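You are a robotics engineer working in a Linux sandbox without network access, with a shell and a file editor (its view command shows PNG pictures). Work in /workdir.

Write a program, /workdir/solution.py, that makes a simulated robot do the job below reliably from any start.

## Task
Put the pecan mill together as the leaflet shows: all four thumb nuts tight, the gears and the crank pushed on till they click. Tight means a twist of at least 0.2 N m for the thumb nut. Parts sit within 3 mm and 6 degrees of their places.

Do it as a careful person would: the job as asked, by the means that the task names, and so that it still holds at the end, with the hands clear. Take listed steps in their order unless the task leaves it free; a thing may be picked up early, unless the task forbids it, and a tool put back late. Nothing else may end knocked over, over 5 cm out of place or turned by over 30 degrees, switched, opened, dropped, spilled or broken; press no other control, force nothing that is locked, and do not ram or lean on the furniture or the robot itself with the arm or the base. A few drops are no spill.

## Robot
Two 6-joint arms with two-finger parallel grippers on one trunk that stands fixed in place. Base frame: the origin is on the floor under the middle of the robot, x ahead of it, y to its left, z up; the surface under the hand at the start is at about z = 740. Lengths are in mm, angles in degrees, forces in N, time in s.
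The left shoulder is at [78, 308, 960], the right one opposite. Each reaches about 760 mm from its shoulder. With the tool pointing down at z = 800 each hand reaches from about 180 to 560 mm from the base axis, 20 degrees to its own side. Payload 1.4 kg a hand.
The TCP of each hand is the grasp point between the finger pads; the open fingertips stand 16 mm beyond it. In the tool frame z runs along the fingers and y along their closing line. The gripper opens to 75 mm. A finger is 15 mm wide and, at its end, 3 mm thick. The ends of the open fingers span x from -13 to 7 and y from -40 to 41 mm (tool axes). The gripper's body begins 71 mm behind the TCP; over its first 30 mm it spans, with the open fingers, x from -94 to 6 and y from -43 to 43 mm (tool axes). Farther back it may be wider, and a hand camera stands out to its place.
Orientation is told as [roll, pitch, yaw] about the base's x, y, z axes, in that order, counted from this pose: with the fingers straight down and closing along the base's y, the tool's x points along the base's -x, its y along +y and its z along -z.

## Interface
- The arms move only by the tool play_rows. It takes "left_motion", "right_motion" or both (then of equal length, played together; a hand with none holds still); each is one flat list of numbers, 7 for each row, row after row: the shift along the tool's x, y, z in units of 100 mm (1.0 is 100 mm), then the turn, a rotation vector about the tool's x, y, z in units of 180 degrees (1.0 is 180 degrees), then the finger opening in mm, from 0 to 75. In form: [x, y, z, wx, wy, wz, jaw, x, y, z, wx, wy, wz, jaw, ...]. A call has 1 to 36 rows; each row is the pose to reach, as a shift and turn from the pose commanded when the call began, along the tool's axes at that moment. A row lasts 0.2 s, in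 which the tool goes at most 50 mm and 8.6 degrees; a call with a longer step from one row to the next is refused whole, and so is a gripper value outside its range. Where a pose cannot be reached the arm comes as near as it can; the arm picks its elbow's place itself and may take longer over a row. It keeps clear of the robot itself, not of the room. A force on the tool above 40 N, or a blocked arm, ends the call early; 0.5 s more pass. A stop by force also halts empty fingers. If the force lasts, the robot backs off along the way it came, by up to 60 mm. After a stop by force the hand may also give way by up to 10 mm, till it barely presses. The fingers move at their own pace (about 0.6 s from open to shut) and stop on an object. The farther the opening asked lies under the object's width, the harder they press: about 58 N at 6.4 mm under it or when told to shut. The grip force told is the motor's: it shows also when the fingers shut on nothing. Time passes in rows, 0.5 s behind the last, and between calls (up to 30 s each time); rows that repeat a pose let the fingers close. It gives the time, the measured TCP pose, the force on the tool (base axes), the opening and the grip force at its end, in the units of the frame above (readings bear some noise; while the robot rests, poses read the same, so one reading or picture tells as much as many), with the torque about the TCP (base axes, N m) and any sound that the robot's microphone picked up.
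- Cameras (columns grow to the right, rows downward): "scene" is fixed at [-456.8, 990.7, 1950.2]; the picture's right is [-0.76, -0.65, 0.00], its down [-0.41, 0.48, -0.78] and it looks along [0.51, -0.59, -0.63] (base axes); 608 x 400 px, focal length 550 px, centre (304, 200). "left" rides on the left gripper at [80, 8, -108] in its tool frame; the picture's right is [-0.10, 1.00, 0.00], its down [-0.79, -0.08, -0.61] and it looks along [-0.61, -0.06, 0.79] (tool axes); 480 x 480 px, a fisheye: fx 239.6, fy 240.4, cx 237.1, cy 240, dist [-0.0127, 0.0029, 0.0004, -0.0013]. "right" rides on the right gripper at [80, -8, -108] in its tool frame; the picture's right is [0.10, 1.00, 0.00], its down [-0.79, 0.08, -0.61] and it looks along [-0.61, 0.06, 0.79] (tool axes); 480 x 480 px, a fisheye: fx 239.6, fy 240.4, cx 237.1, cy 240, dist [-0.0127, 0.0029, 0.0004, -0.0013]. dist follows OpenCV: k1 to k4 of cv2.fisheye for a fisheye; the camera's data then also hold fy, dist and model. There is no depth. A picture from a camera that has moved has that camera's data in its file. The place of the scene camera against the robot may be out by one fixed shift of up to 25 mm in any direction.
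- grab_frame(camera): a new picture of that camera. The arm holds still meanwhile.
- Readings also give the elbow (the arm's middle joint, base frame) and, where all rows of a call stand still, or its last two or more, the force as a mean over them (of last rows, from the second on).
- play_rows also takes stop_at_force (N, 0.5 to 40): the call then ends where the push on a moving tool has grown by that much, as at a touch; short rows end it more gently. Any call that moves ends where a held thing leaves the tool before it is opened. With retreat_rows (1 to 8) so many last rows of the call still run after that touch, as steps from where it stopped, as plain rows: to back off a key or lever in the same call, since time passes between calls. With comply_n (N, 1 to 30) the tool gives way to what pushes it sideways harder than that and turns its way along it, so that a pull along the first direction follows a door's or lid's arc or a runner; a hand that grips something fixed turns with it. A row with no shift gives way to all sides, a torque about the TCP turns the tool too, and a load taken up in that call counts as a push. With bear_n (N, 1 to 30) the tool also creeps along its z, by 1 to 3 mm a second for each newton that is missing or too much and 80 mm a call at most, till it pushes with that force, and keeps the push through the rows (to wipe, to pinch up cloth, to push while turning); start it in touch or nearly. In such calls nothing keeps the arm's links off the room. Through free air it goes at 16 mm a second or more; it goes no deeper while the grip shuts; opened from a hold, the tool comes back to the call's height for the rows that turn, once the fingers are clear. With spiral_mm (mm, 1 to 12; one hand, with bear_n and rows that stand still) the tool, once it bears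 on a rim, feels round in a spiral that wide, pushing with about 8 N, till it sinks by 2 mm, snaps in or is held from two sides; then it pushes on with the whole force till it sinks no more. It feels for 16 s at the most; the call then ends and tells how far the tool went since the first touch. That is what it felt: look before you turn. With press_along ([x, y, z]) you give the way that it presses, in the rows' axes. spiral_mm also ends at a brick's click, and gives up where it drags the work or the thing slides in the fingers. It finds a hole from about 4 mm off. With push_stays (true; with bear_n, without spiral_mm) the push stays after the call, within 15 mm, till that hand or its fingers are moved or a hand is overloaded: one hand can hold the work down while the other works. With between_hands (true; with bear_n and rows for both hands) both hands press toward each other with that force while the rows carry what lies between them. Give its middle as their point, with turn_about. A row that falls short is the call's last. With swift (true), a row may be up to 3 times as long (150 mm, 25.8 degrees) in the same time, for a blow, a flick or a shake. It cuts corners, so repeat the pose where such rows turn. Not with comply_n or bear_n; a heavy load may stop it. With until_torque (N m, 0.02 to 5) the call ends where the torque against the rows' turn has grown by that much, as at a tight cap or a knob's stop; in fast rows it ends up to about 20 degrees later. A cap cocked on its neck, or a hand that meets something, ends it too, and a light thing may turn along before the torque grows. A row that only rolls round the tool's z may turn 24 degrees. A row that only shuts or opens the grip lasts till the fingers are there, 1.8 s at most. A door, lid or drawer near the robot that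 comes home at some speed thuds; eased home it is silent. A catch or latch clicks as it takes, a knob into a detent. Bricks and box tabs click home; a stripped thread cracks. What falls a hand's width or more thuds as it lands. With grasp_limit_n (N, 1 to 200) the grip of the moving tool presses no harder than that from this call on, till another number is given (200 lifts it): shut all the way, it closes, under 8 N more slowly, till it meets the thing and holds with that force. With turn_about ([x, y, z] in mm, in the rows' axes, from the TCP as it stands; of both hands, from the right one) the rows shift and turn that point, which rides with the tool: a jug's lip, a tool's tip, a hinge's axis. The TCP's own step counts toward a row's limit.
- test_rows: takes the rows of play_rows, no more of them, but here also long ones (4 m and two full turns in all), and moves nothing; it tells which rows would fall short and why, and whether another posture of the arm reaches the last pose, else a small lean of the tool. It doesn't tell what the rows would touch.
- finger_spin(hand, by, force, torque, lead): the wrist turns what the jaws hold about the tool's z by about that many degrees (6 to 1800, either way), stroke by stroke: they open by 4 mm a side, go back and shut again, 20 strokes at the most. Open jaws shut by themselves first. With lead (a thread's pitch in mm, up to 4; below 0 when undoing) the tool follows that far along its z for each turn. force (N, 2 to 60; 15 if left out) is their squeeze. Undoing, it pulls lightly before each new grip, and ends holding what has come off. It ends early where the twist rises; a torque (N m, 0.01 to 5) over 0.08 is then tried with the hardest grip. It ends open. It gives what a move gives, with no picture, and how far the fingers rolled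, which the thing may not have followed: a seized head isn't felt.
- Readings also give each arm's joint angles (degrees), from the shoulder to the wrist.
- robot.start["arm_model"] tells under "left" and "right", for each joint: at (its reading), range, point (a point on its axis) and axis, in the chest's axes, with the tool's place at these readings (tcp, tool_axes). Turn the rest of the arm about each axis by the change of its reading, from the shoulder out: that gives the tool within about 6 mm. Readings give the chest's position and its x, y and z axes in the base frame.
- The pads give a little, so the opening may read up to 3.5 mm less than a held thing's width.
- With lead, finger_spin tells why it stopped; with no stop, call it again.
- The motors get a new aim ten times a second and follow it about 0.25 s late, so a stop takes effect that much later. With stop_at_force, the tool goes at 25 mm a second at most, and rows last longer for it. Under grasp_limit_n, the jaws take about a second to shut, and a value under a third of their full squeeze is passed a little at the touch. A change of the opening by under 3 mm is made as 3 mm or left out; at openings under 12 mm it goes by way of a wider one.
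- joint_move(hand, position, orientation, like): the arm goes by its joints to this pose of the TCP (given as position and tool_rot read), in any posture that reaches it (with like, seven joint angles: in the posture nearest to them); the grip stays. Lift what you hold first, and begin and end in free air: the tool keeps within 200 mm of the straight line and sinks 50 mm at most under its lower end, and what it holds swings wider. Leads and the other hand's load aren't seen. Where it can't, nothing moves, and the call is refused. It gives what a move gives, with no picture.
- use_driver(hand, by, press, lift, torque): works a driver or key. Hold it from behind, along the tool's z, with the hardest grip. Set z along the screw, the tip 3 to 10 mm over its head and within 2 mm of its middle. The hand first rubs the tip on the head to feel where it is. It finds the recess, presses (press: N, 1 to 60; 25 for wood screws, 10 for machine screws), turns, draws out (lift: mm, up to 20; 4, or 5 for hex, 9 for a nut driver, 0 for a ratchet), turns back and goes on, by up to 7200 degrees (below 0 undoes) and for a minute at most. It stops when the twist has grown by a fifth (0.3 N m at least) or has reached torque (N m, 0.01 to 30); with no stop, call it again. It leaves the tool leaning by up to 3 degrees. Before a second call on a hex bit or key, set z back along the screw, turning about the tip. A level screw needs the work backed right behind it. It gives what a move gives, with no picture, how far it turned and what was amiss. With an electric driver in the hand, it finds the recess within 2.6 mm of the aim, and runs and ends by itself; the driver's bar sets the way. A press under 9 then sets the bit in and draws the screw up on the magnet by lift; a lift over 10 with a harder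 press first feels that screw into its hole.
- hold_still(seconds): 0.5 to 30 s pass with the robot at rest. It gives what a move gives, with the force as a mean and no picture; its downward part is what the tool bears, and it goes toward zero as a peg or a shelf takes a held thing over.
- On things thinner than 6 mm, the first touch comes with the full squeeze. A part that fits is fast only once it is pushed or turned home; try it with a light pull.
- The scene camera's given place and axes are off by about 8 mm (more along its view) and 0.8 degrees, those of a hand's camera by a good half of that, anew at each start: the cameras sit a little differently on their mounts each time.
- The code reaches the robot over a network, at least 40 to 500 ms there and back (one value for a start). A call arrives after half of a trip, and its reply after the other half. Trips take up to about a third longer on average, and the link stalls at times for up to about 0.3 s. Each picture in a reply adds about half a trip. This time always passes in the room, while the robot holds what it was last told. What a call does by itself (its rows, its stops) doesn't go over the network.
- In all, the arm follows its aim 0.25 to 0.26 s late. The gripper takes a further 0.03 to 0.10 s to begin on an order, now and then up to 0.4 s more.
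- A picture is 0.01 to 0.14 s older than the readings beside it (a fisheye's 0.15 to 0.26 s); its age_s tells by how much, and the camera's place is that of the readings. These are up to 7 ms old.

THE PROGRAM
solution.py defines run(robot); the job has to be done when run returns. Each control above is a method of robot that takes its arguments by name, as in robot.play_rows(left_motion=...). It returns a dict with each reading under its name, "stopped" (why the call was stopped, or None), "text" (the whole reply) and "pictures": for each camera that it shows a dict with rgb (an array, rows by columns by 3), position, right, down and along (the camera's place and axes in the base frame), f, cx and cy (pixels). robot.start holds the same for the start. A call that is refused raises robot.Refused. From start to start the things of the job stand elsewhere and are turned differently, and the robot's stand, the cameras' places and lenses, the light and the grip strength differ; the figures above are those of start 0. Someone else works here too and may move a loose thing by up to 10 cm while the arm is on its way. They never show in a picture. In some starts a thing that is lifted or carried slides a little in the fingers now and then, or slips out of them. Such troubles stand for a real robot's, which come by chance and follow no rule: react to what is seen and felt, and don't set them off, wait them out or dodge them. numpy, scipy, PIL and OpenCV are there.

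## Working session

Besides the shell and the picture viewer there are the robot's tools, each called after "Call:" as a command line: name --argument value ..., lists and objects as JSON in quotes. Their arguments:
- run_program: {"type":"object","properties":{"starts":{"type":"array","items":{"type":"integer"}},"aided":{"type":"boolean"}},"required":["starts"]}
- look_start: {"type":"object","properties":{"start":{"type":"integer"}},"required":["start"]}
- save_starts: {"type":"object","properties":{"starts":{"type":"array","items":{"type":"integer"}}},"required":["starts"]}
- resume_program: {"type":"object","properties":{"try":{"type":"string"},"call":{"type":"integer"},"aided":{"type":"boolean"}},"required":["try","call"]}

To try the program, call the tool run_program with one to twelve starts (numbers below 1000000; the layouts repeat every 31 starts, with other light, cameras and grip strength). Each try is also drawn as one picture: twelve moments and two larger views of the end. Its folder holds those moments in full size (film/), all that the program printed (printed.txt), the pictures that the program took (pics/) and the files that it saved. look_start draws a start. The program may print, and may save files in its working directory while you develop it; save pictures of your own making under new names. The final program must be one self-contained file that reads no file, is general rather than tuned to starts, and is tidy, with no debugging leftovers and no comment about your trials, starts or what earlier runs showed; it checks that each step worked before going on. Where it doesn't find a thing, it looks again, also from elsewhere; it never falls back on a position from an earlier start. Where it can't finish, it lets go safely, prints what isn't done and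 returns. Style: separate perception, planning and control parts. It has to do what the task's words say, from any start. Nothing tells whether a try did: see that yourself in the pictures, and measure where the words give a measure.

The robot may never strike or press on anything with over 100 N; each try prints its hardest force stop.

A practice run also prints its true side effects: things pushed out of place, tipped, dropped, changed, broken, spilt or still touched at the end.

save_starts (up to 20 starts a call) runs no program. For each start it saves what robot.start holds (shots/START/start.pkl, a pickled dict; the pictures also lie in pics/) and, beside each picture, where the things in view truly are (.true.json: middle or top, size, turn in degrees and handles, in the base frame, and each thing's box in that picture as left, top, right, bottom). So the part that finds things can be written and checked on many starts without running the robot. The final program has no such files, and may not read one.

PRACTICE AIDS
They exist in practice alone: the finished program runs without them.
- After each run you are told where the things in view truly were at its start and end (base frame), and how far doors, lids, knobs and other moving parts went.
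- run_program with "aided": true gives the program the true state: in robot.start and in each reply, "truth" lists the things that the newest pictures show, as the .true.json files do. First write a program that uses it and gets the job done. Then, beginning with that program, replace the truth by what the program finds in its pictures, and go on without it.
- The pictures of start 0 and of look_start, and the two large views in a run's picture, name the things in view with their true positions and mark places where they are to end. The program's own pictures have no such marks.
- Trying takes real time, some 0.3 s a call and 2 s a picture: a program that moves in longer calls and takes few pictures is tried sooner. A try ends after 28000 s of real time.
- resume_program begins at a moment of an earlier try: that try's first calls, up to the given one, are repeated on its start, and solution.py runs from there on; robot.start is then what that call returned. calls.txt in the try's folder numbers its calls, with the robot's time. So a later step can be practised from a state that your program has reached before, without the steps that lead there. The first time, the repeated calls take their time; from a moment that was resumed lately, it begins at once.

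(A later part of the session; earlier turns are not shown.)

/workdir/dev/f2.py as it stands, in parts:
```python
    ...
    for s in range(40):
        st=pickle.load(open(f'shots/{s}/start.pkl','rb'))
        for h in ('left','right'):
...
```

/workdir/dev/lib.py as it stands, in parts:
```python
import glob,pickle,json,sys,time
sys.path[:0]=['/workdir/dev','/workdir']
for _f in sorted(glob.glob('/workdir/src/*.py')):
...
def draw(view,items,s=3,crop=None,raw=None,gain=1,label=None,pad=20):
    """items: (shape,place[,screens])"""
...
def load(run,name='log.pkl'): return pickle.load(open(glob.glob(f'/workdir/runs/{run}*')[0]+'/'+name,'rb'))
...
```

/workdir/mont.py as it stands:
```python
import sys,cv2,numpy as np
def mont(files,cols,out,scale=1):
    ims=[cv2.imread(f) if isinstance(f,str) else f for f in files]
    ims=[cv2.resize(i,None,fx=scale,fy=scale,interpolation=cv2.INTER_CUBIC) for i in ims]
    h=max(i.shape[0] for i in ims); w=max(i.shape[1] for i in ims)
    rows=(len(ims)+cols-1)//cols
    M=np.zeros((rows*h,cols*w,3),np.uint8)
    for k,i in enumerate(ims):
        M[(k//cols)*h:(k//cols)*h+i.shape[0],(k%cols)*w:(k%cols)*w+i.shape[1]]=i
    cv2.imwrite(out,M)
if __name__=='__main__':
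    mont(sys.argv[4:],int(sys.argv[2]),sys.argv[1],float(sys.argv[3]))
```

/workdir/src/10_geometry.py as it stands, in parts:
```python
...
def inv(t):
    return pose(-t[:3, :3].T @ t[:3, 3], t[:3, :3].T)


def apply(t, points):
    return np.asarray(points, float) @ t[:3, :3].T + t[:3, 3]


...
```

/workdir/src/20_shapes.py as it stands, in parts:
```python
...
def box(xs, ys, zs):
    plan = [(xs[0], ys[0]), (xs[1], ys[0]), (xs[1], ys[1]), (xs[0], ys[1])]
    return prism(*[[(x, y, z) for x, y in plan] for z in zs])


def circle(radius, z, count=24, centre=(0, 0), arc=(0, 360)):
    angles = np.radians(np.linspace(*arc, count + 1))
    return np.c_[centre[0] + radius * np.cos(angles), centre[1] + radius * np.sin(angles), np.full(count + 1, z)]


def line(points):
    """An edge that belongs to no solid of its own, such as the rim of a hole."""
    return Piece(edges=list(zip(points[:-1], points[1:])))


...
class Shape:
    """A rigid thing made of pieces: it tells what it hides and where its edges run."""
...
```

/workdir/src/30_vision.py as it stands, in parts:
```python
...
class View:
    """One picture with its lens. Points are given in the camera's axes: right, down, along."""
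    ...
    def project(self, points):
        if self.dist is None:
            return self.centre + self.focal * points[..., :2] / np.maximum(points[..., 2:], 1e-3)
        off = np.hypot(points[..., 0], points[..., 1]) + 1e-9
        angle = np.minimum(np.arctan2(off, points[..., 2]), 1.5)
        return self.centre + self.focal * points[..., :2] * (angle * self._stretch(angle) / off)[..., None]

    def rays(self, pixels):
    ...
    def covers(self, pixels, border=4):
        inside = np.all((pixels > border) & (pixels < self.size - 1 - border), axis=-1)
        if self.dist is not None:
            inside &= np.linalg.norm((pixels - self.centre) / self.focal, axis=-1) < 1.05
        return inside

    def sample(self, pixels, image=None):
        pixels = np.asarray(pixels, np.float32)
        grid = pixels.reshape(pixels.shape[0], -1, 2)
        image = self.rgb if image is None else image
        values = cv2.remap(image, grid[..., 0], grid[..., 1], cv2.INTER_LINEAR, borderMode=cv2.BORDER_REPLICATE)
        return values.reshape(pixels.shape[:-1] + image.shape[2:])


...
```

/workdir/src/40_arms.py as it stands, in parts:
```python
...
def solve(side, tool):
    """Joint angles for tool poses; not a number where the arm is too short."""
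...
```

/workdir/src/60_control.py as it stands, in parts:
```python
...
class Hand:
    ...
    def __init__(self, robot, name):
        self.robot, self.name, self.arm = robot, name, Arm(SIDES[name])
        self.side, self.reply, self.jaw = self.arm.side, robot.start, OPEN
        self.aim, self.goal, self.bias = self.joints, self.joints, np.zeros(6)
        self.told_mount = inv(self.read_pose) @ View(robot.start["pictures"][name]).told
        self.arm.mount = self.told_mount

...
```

```bash
cd /workdir && cat runs/011*/printed.txt | cut -c1-330
```

```text
0.8962175764000034
0.8945054670989603
mill left 0.68 1020 [10.07  2.92  7.19  1.63  0.02 -2.  ]
mill left 0.72 1084 [-1.55  0.52 -1.42 -0.1   0.01  0.05]
[-0.84  0.01 -1.52  0.78  0.06  1.61  0.21  1.45 -0.12  0.08  0.04  0.02  0.04 -0.03]
mill right 0.68 1057 [ 0.5  -6.9  -5.47 -1.91  0.22 -0.21]
mill right 0.69 1082 [-1.04  0.35  1.71  0.15 -0.1  -0.  ]
[ 0.58 -1.23 -0.76 -1.24  1.03 -0.58  0.29  1.43  0.39  0.08 -0.07  0.03 -0.08 -0.02]
 right 45.2 off [ 0.14 -0.09 -3.06] dq [-0.05 -0.15 -0.45  0.17 -0.04  0.1 ] F [-0.8 -0.4 -1. ] [-0.03 -0.01 -0.01] w 40.1 0.0
mill right 0.68 979 [-0.28  3.99  2.24  0.5  -0.13 -0.06]
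down right 48.9 off [-0.57  0.41  1.77] dq [-0.06  0.   -0.18 -0.22  0.13 -0.04] F [-1.3 -0.1 -0.8] [ 0.04 -0.01  0.  ] w 40.1 0.0
grip right 50.6 off [-0.36 -0.48  1.89] dq [-0.06 -0.   -0.14 -0.33 -0.18 -0.06] F [-0.66, 0.27, -0.19] [-0.07  0.   -0.13] w 5.9 58.7
up 3 right 53.6 off [-0.22  0.    2.53] dq [-0.1  -0.9  -0.75 -0.48 -0.21 -0.07] F [0.86, 0.92, -1.17] [-0.04  0.02 -0.08] w 5.9 57.8
[{'name': 'mill frame', 'centre': [454.0, 3.0, 824.0], 'size': [202.0, 142.0, 169.0], 'yaw': -91.0, 'tilt': 0, 'foot_top_z': [740.0, 909.0]}]
up 6 right 56.6 off [-0.19  0.28  2.79] dq [-0.13 -1.85 -1.33 -0.68 -0.29 -0.13] F [-0.81, -0.47, -5.19] [ 0.05 -0.15 -0.07] w 5.9 58.5
[{'name': 'mill frame', 'centre': [454.0, 3.0, 824.0], 'size': [202.0, 142.0, 169.0], 'yaw': -91.0, 'tilt': 0, 'foot_top_z': [740.0, 909.0]}]
up 9 right 59.6 off [-0.07  0.92  3.42] dq [-0.17 -2.81 -1.81 -0.91 -0.28 -0.12] F [-0.19, -0.14, -7.73] [ 0.02 -0.08 -0.05] w 5.9 58.2
[{'name': 'mill frame', 'centre': [454.0, 3.0, 824.0], 'size': [202.0, 142.0, 169.0], 'yaw': -91.0, 'tilt': 0, 'foot_top_z': [740.0, 909.0]}]
up 12 right 62.6 off [0.11 0.69 3.69] dq [-0.13 -3.77 -2.38 -1.16 -0.32 -0.19] F [-0.75, -0.05, -10.76] [-0.02 -0.1  -0.06] w 5.9 58.1
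[{'name': 'mill frame', 'centre': [454.0, 3.0, 824.0], 'size': [202.0, 142.0, 169.0], 'yaw': -91.0, 'tilt': 0, 'foot_top_z': [740.0, 909.0]}]
up 15 right 65.6 off [0.32 0.62 4.08] dq [-0.1  -4.75 -2.89 -1.43 -0.3  -0.12] F [-0.39, -0.16, -14.12] [-0.01 -0.02 -0.05] w 5.9 57.6
[{'name': 'mill frame', 'centre': [454.0, 3.0, 824.0], 'size': [202.0, 142.0, 169.0], 'yaw': -91.0, 'tilt': 0, 'foot_top_z': [740.0, 909.0]}]
up 18 right 68.6 off [0.28 0.81 4.9 ] dq [-0.13 -5.66 -3.42 -1.72 -0.39 -0.21] F [0.52, 0.61, -16.61] [-0.13  0.1  -0.02] w 5.9 58.0
[{'name': 'mill frame', 'centre': [454.0, 3.0, 825.0], 'size': [202.0, 142.0, 169.0], 'yaw': -91.0, 'tilt': 0, 'foot_top_z': [740.0, 909.0]}]
up 22 right 71.6 off [0.63 0.52 5.65] dq [-0.03 -6.96 -4.07 -2.14 -0.3  -0.21] F [-0.31, 0.86, -19.08] [-0.38  0.08 -0.09] w 5.9 58.6
[{'name': 'mill frame', 'centre': [454.0, 3.0, 825.0], 'size': [202.0, 142.0, 169.0], 'yaw': -91.0, 'tilt': 0, 'foot_top_z': [740.0, 910.0]}]
rest right 74.0 off [-0.23 -0.92  1.78] dq [ 0.01 -0.08 -0.02 -0.48 -0.17 -0.2 ] F [-1.9 -1.5  0. ] [ 0.02 -0.01 -0.05] w 5.9 57.7
pull 3 right 76.7 off [-2.51  1.22  2.07] dq [ 0.24  0.16  0.38  2.97 -1.54 -0.16] F [1.99, 0.43, 0.13] [ 0.01 -0.14  0.  ] w 5.9 56.9
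[{'name': 'mill frame', 'centre': [454.0, 3.0, 824.0], 'size': [202.0, 142.0, 169.0], 'yaw': -91.0, 'tilt': 0, 'foot_top_z': [740.0, 909.0]}]
pull 6 right 79.7 off [-4.69  0.82  1.7 ] dq [ 0.71  0.14  1.1   5.85 -3.   -0.23] F [2.81, -1.01, -0.09] [ 0.13 -0.46 -0.03] w 5.9 57.7
[{'name': 'mill frame', 'centre': [454.0, 3.0, 824.0], 'size': [202.0, 142.0, 169.0], 'yaw': -91.0, 'tilt': 0, 'foot_top_z': [740.0, 909.0]}]
pull 9 right 82.7 off [-5.28  0.35  1.75] dq [ 1.29  0.33  1.53  9.3  -4.42 -0.14] F [5.39, -0.59, 0.1] [ 0.09 -0.46 -0.03] w 5.9 57.5
[{'name': 'mill frame', 'centre': [454.0, 3.0, 824.0], 'size': [202.0, 142.0, 169.0], 'yaw': -91.0, 'tilt': 0, 'foot_top_z': [740.0, 909.0]}]
pull 12 right 85.7 off [-6.24  0.44  1.59] dq [ 1.8   0.47  2.01 12.7  -5.83 -0.12] F [9.43, -0.41, 0.03] [ 0.05 -0.3   0.01] w 5.9 57.7
[{'name': 'mill frame', 'centre': [454.0, 3.0, 824.0], 'size': [202.0, 142.0, 169.0], 'yaw': -91.0, 'tilt': 0, 'foot_top_z': [740.0, 909.0]}]
pull 15 right 88.7 off [-7.37  0.49  1.93] dq [ 2.27  0.67  2.49 16.03 -7.34 -0.24] F [12.51, -0.27, 0.67] [ 0.09 -0.38 -0.01] w 5.9 57.8
[{'name': 'mill frame', 'centre': [454.0, 3.0, 824.0], 'size': [202.0, 142.0, 169.0], 'yaw': -91.0, 'tilt': 0, 'foot_top_z': [740.0, 909.0]}]
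pull 18 right 91.7 off [-16.47  -2.33   1.93] dq [ 2.9   1.11  2.47 17.65 -8.26 -2.38] F [12.77, -1.1, 0.93] [ 0.31 -0.49 -0.34] w 5.9 58.1
[{'name': 'mill frame', 'centre': [447.0, 1.0, 824.0], 'size': [202.0, 142.0, 169.0], 'yaw': -93.0, 'tilt': 0, 'foot_top_z': [740.0, 909.0]}]
```

```bash
cd /workdir && cat > /tmp/a.py <<'E'
import sys; sys.path.insert(0,'/workdir/dev')
from lib import *
M=[]
for s in range(31):
    st=pickle.load(open(f'shots/{s}/start.pkl','rb')); v=View(st['pictures']['scene']); k=.36
    u,w=np.meshgrid(np.arange(640),np.arange(400)); P=np.stack([(390-w)/k,(320-u)/k,740+0*u],-1)
    px=v.project(apply(inv(v.told),P)); im=v.sample(px,np.float32(st['pictures']['scene']['rgb'])); im[~v.covers(px,0)]=0
    im=np.ascontiguousarray(im[:,:,::-1].astype(np.uint8)); F=lambda p:(int(320-p[1]*k),int(390-p[0]*k))
    for sy in (300,-300): cv2.circle(im,F((60,sy)),3,(0,255,0),-1); cv2.circle(im,F((60,sy)),int(435*k),(0,255,0))
    for x in (200,300): cv2.line(im,F((x,900)),F((x,-900)),(255,255,0))
    cv2.putText(im,str(s),(5,20),0,.7,(0,255,255),2); M.append(im)
mont(M[:12],3,'v/a.png'); mont(M[12:24],3,'v/b.png');mont(M[24:],3,'v/c.png')
E
python3 /tmp/a.py
```

```text
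(no output)
```

View /workdir/v/a.png

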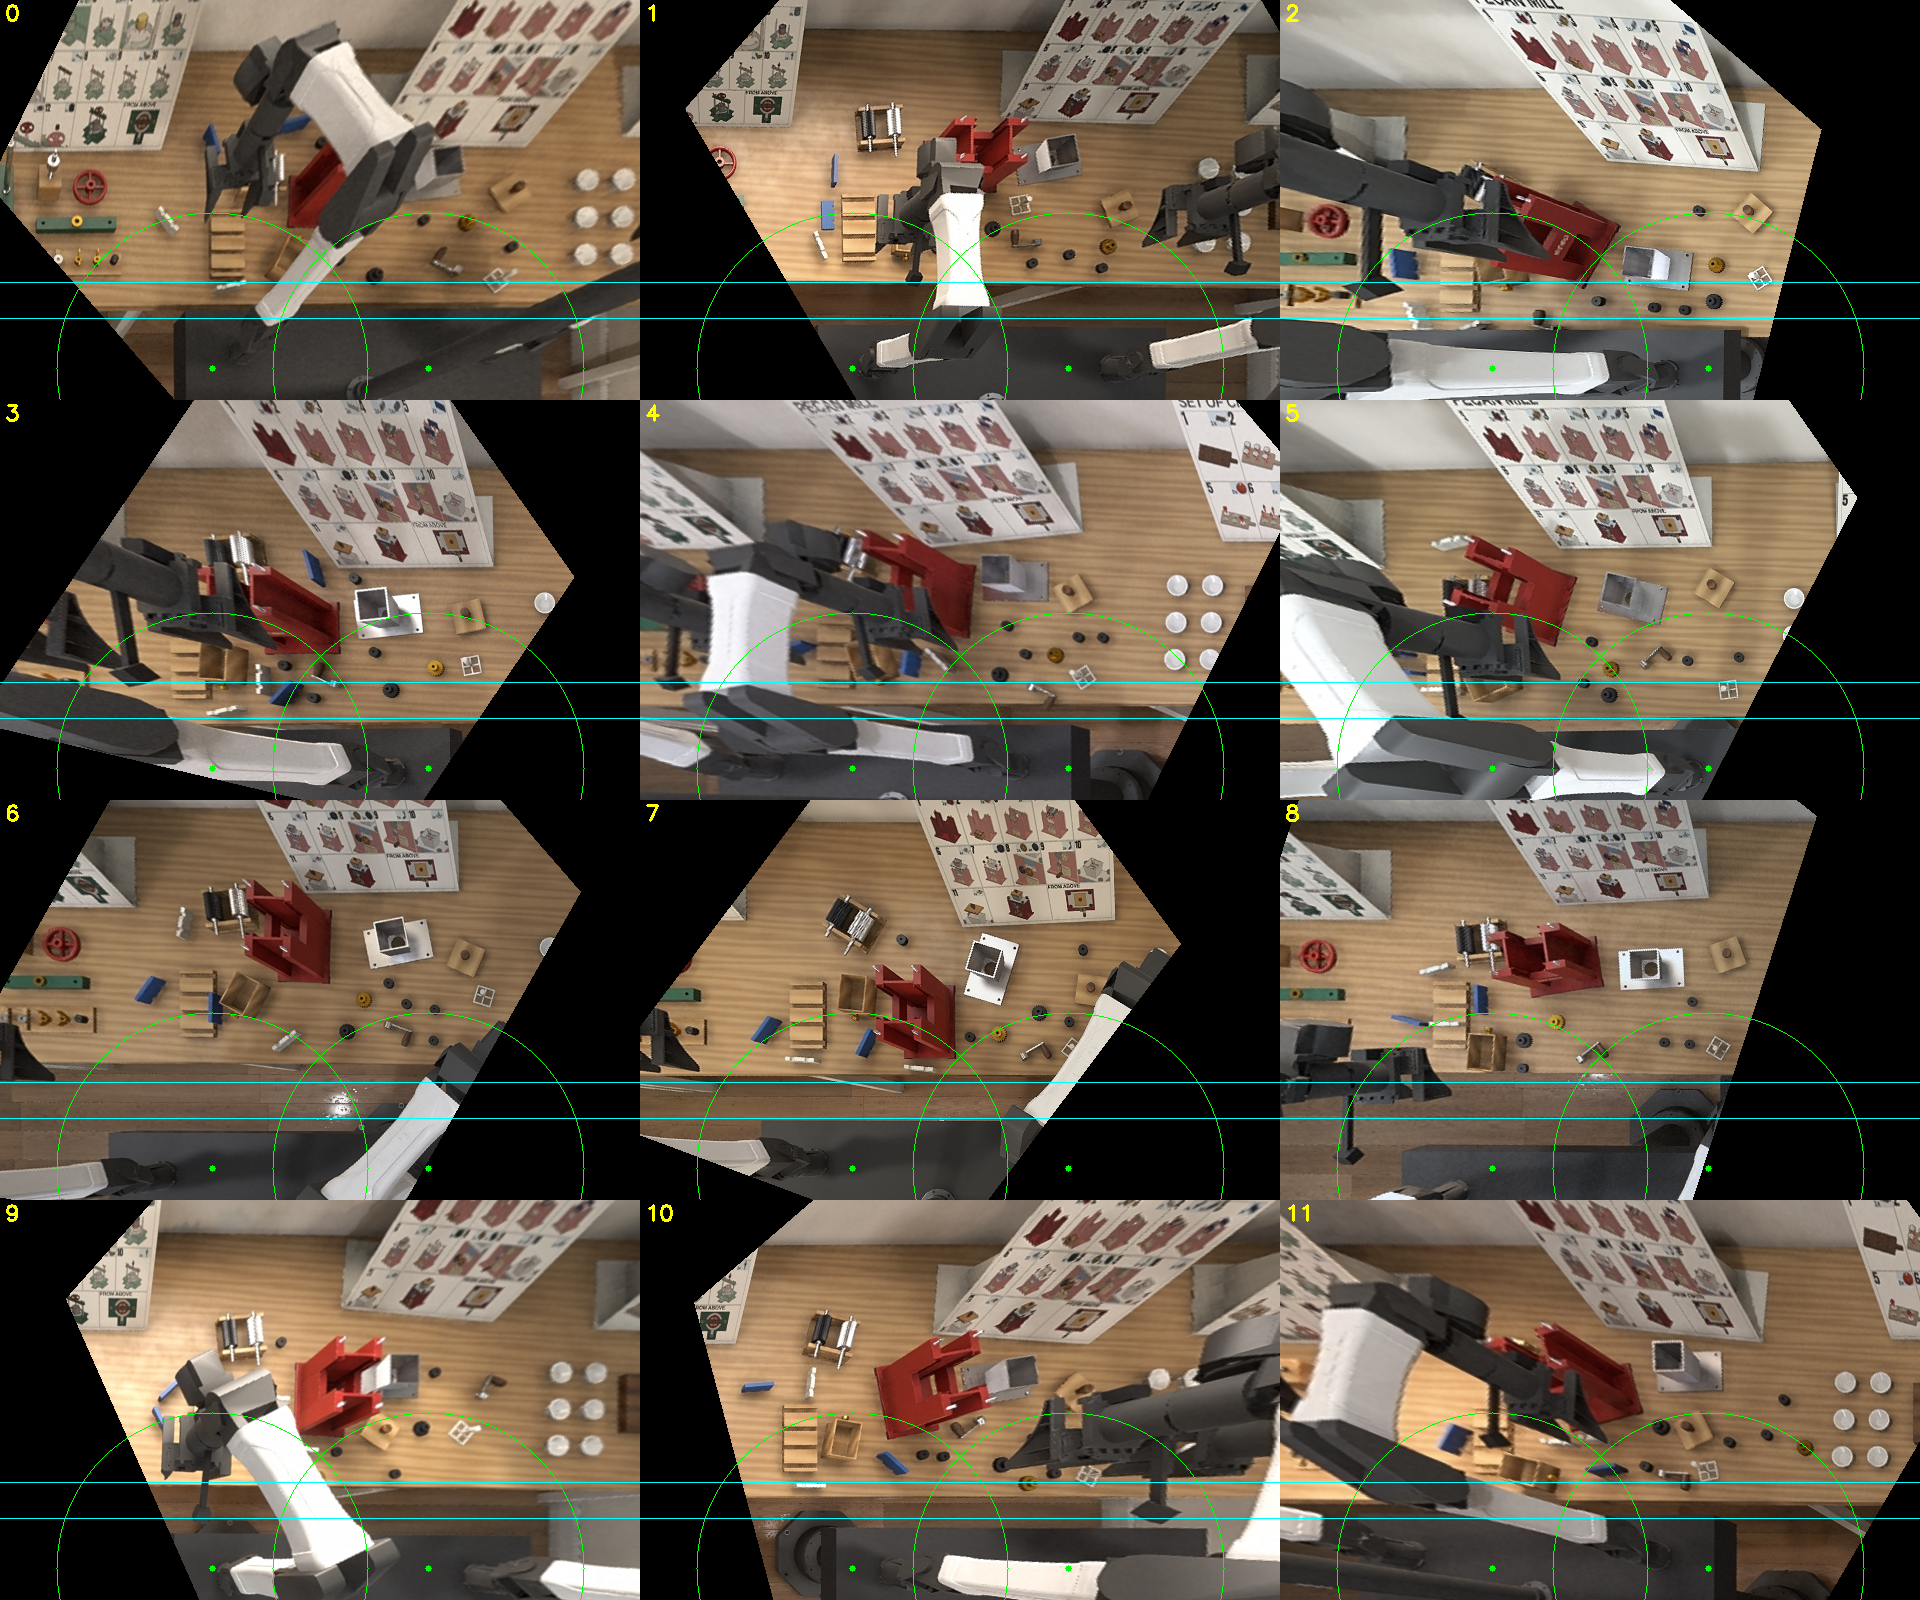

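View /workdir/v/b.png

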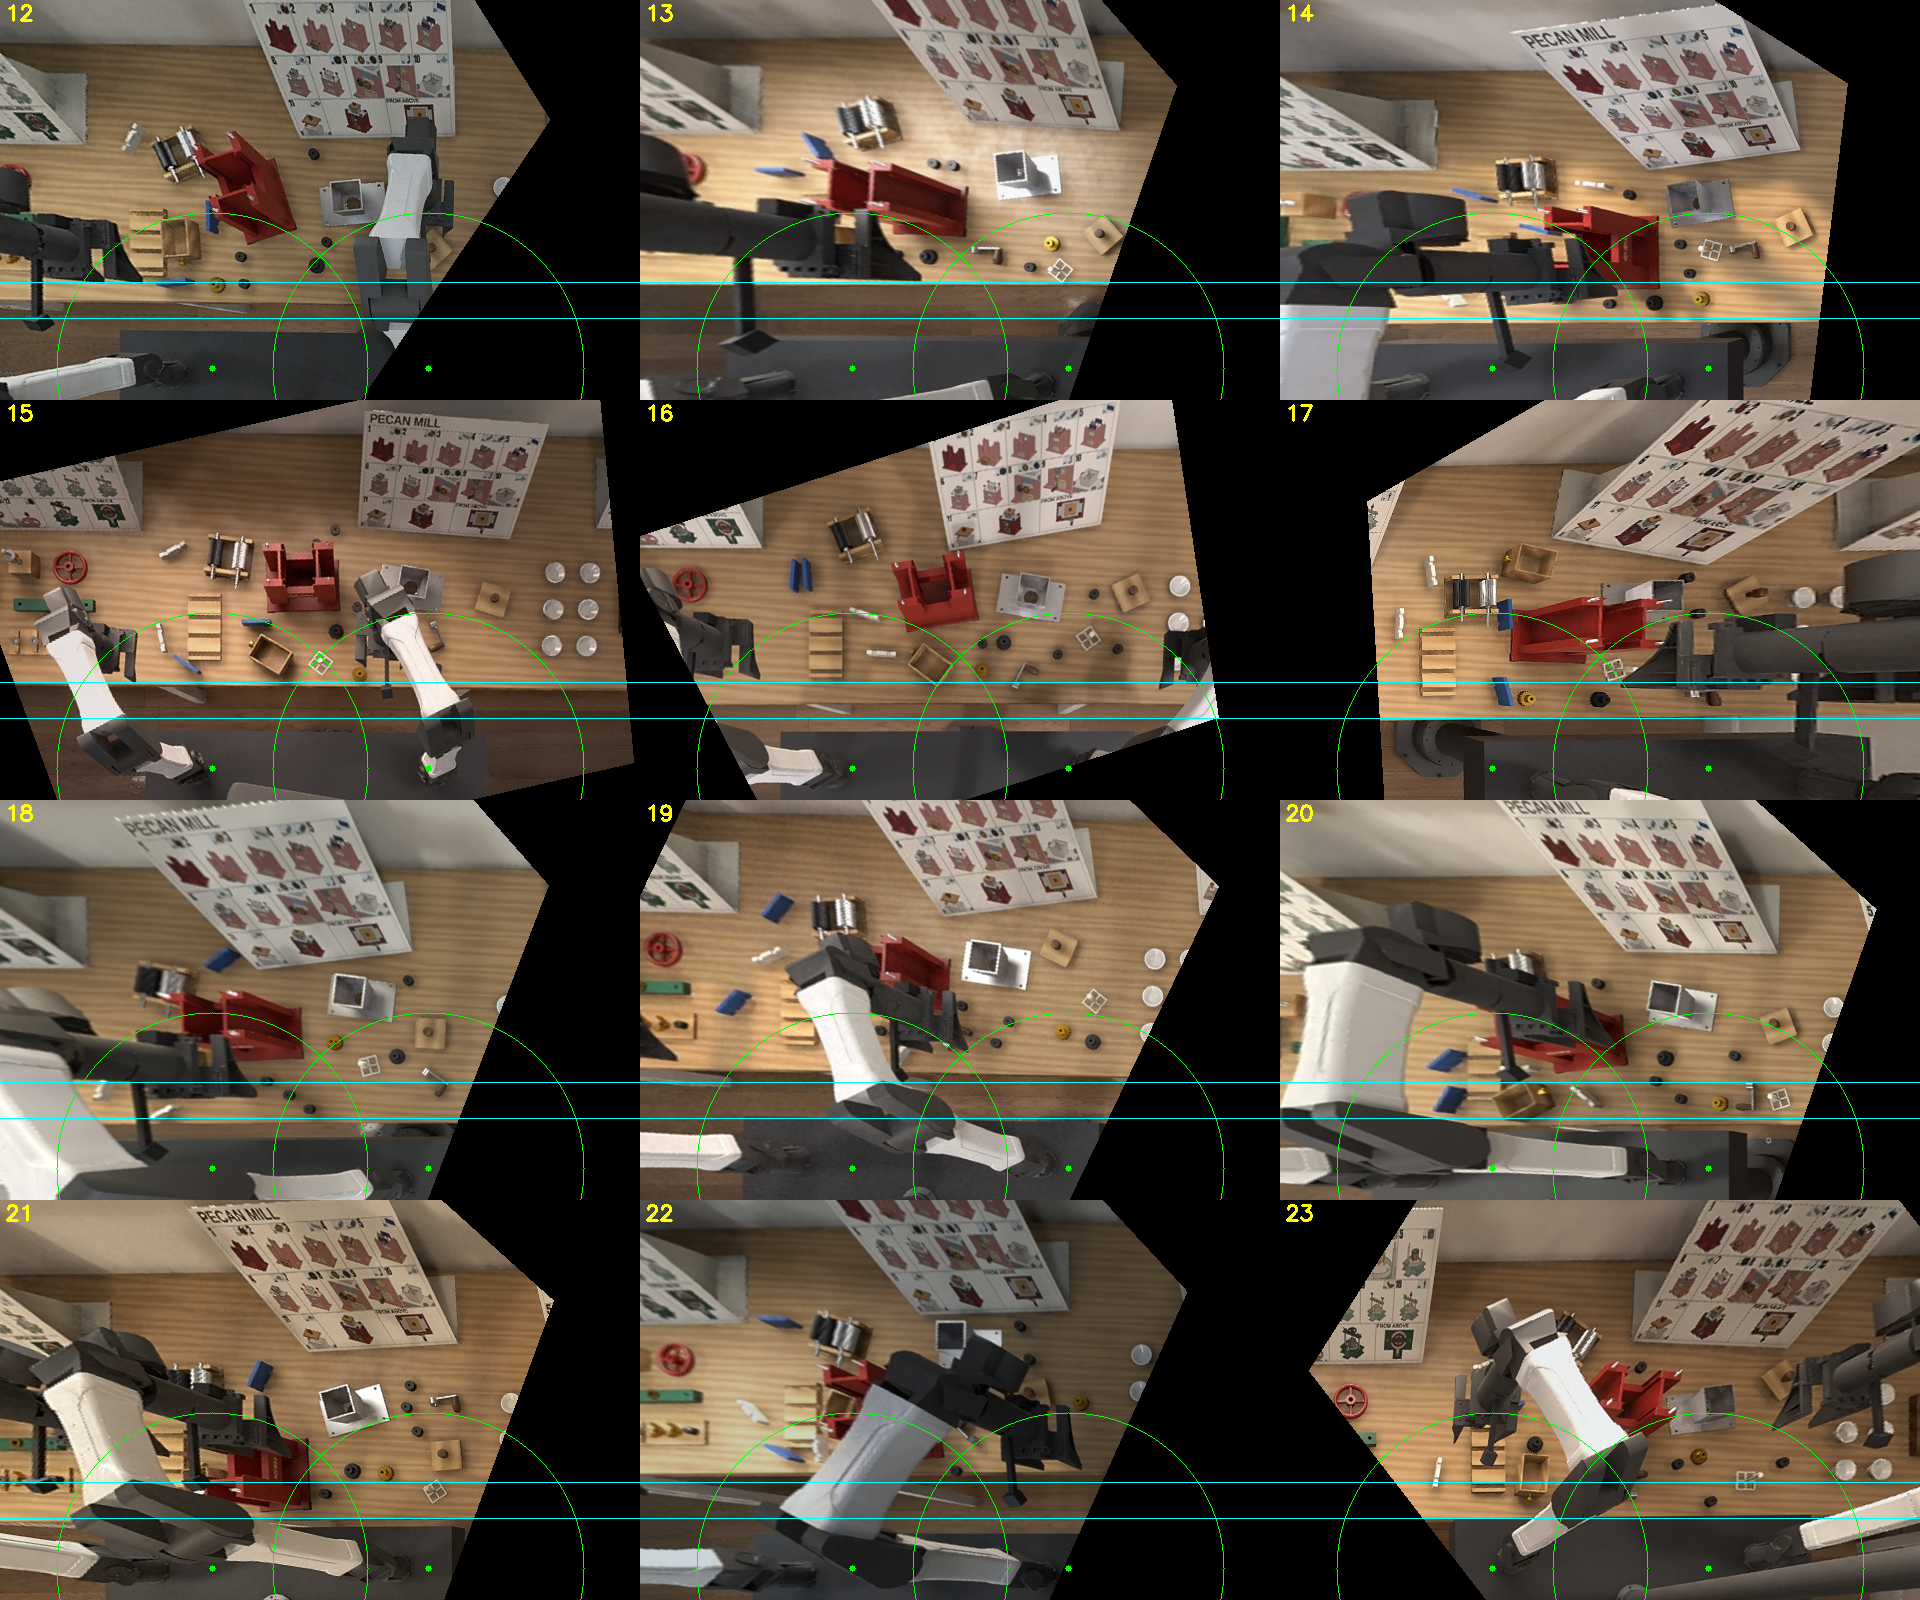

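View /workdir/runs/011_start28/film.png

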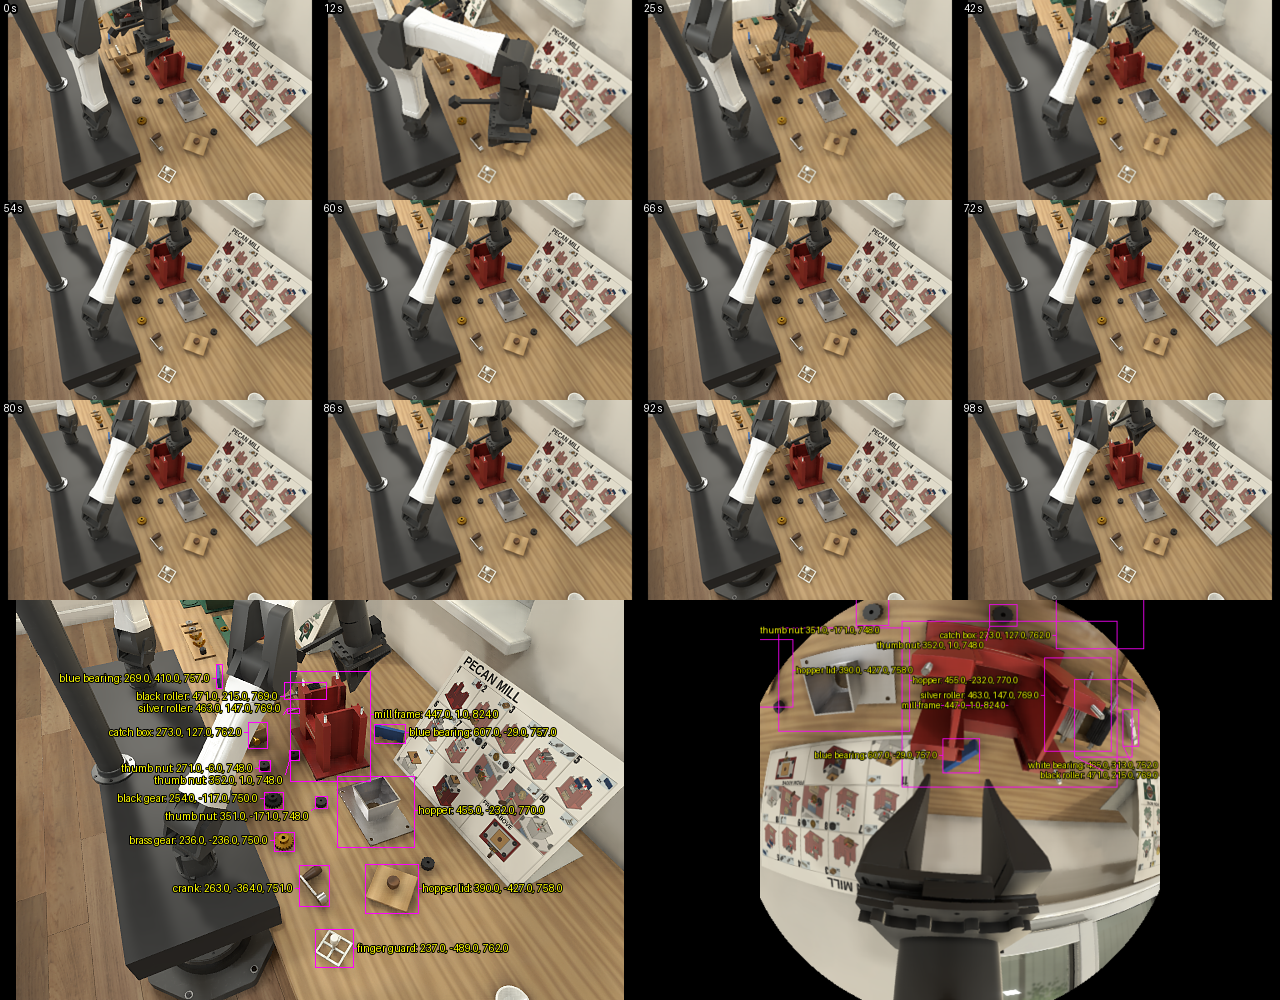

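```bash
cd /workdir && cat > /tmp/a.py <<'E'
import sys; sys.path.insert(0,'/workdir/dev')
from lib import *
M=[]
plate=Shape([box((-130,110),(-375,375),(850,893))],10)
cam=Shape([box((-21,21),(-21,21),(-23,0))],2)
for s in (0,28,15,16,7,14):
    st=pickle.load(open(f'shots/{s}/start.pkl','rb')); v=View(st['pictures']['scene'])
    it=[(plate,inv(v.told))]
    for h in('left','right'): it.append((cam,inv(v.told)@View(st['pictures'][h]).told))
    M.append(draw(v,it,s=1.6,raw=st['pictures']['scene']['rgb'],gain=1.4))
mont(M,2,'v/a.png')
E
python3 /tmp/a.py
```

```text
(no output)
```

View /workdir/v/a.png

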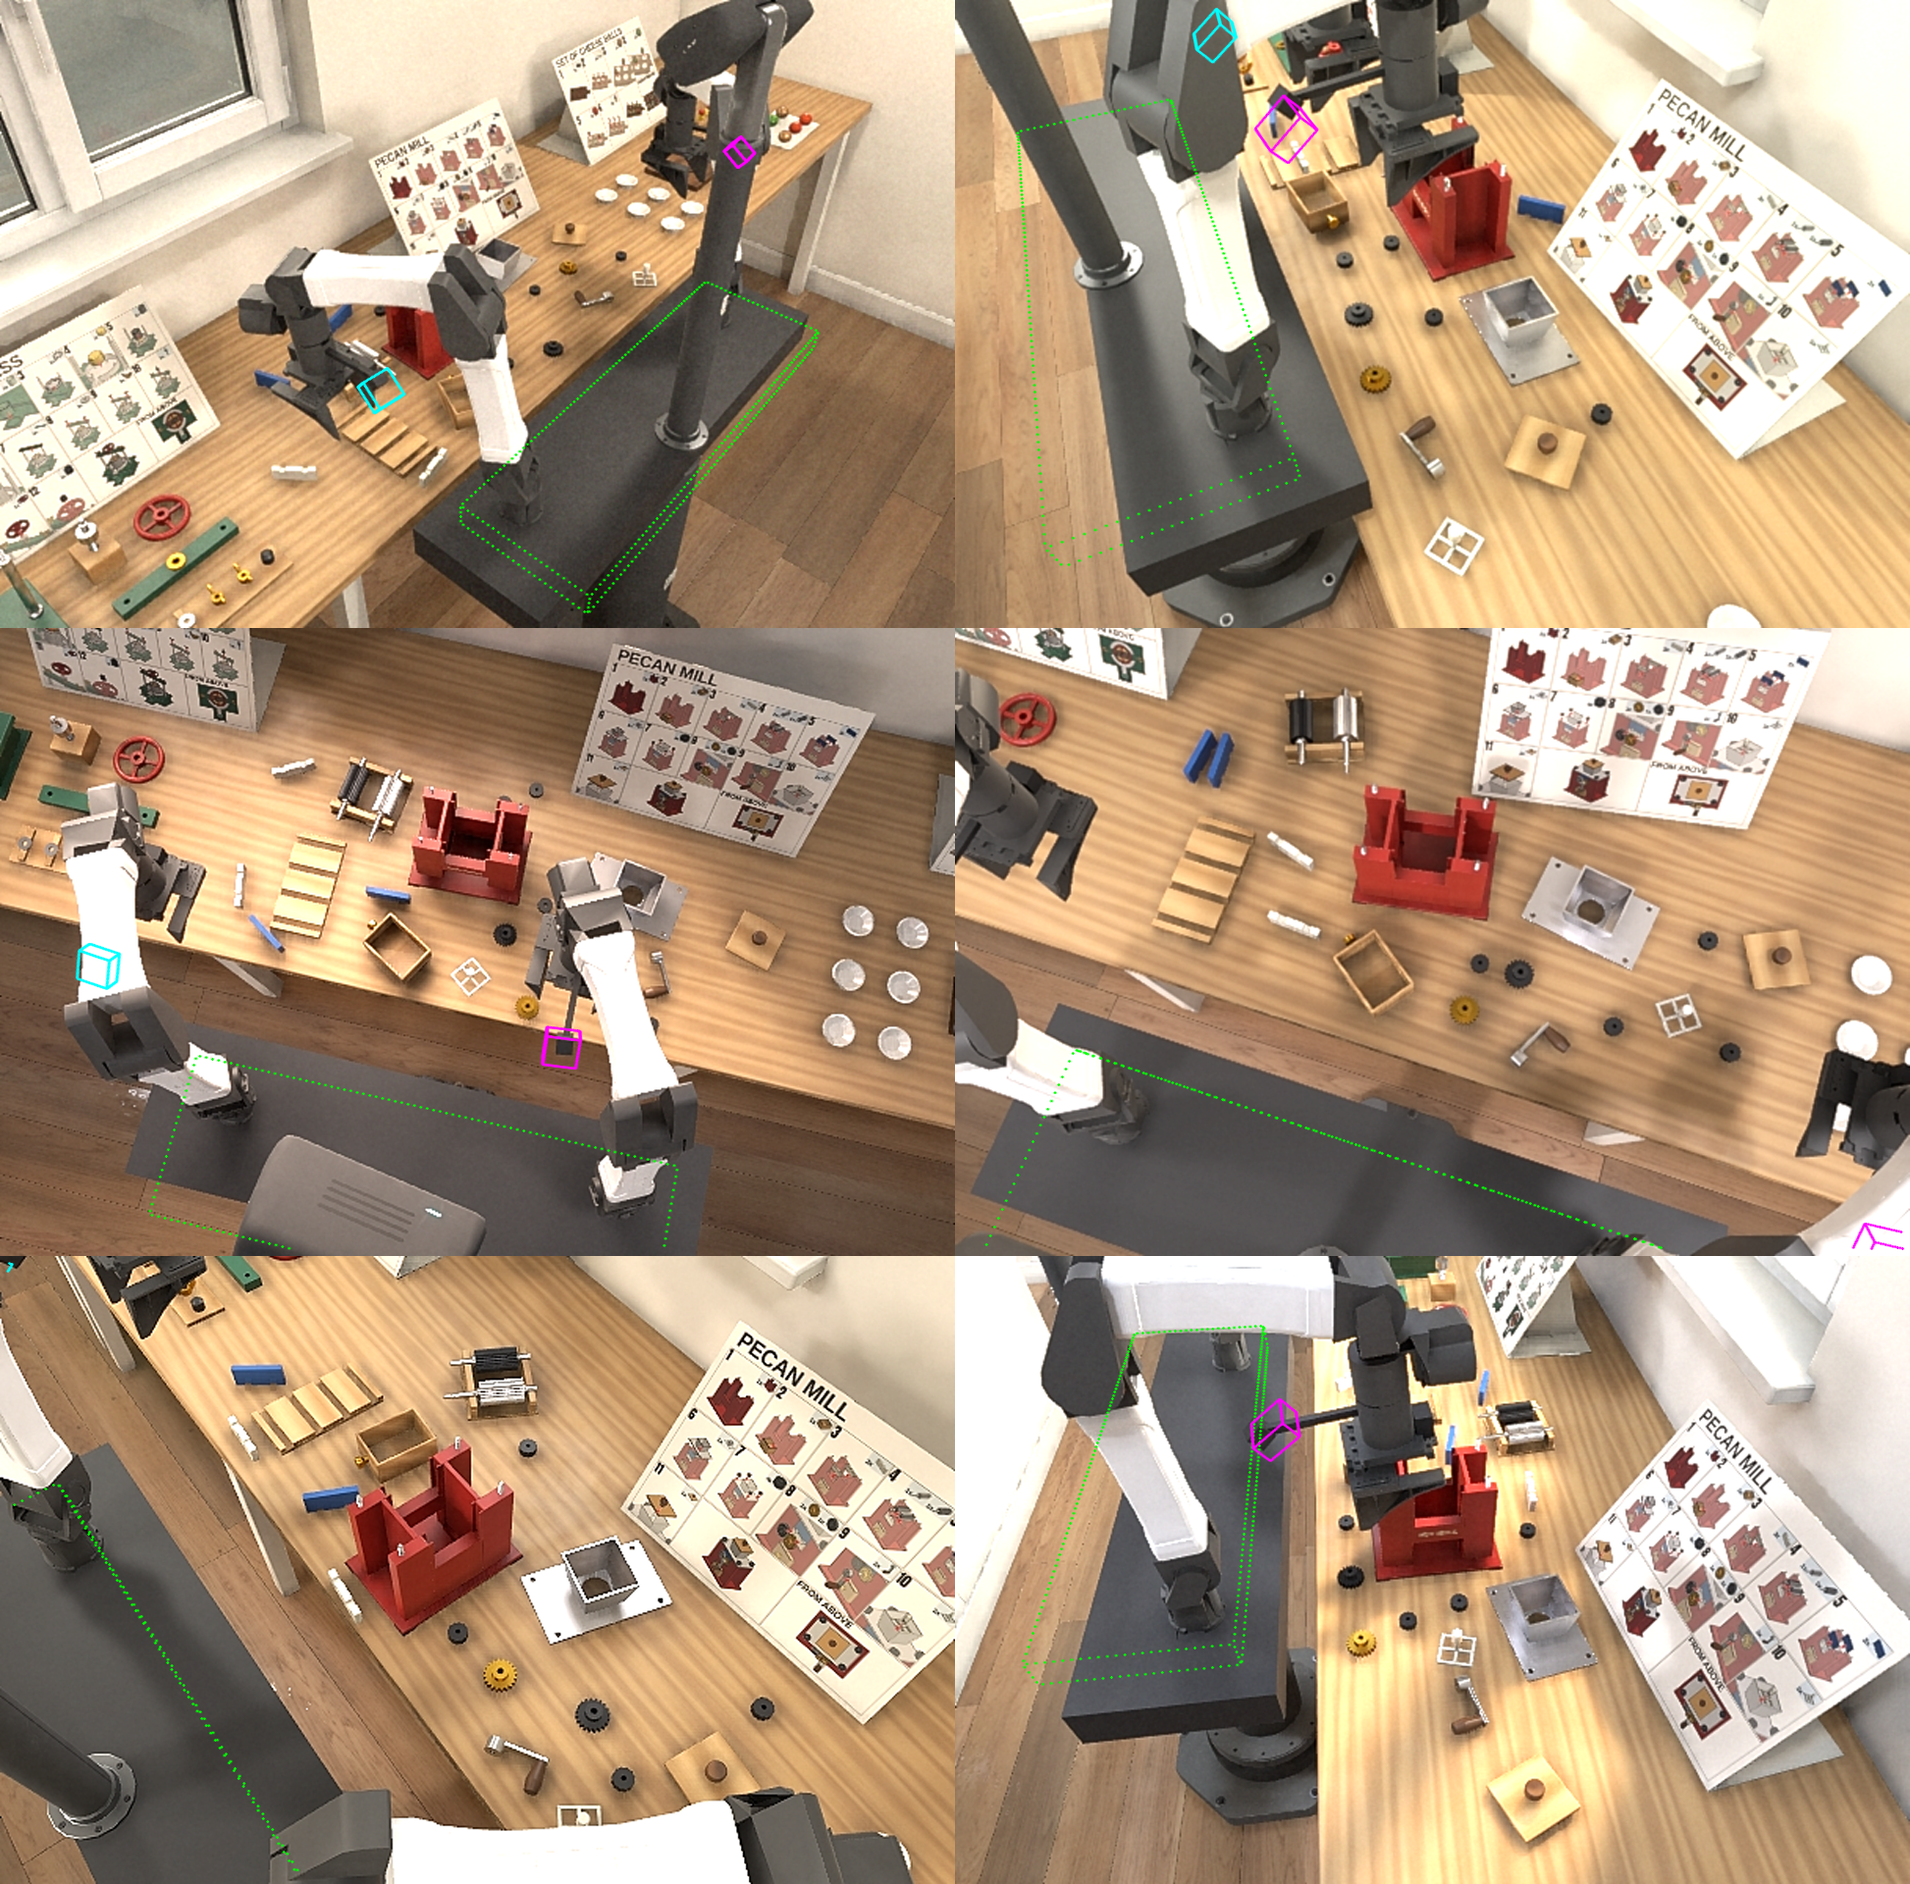

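```bash
cd /workdir && cat > /tmp/a.py <<'E'
import sys; sys.path.insert(0,'/workdir/dev')
from lib import *
S=(0,28,15,16,7,14); V={s:View(pickle.load(open(f'shots/{s}/start.pkl','rb'))['pictures']['scene']) for s in S}
def tri(obs):
    A=np.zeros((3,3));b=np.zeros(3)
    for s,(u,w) in obs.items():
        k=S.index(s); px=(np.array([u,w])/.9928-[973*(k%2),640*(k//2)])/1.6; v=V[s]; d=v.told[:3,:3]@v.rays(px); P=np.eye(3)-np.outer(d,d); A+=P; b+=P@v.told[:3,3]
    return np.linalg.solve(A,b)
print(tri({28:(1386,490),14:(1298,1714),15:(719,1160),16:(1747,1241),0:(750,285),7:(326,1810)}))
print(tri({28:(1388,517),14:(1296,1742),0:(750,303)}))
print(tri({28:(1141,582),14:(1074,1739),0:(815,316)}))
print(tri({16:(1071,1015),0:(419,533),7:(108,1461)}))
print(tri({28:(1120,268),0:(689,435),7:(92,1815)}))
# leaflet corners
for s,pts in {28:[(1563,250),(1757,463),(1866,405)],14:[(1593,1570),(1729,1810),(1862,1770)]}.items():
    for u,w in pts:
        k=S.index(s); px=(np.array([u,w])/.9928-[973*(k%2),640*(k//2)])/1.6; v=V[s]; d=v.told[:3,:3]@v.rays(px); print(s,v.told[:3,3]+d*(740-v.told[2,3])/d[2])
E
python3 /tmp/a.py
```

```text
[ 142.39 -382.52  924.16]
[ 128.75 -449.07  824.33]
[ -75.67 -433.94  874.59]
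[167.35 432.79 853.89]
[-37.36   0.77 873.57]
28 [606.42 -63.48 740.  ]
28 [ 632.62 -507.12  740.  ]
28 [ 826.39 -495.21  740.  ]
14 [ 610.79 -140.29  740.  ]
14 [ 672.1  -554.73  740.  ]
14 [ 861.72 -523.94  740.  ]
```

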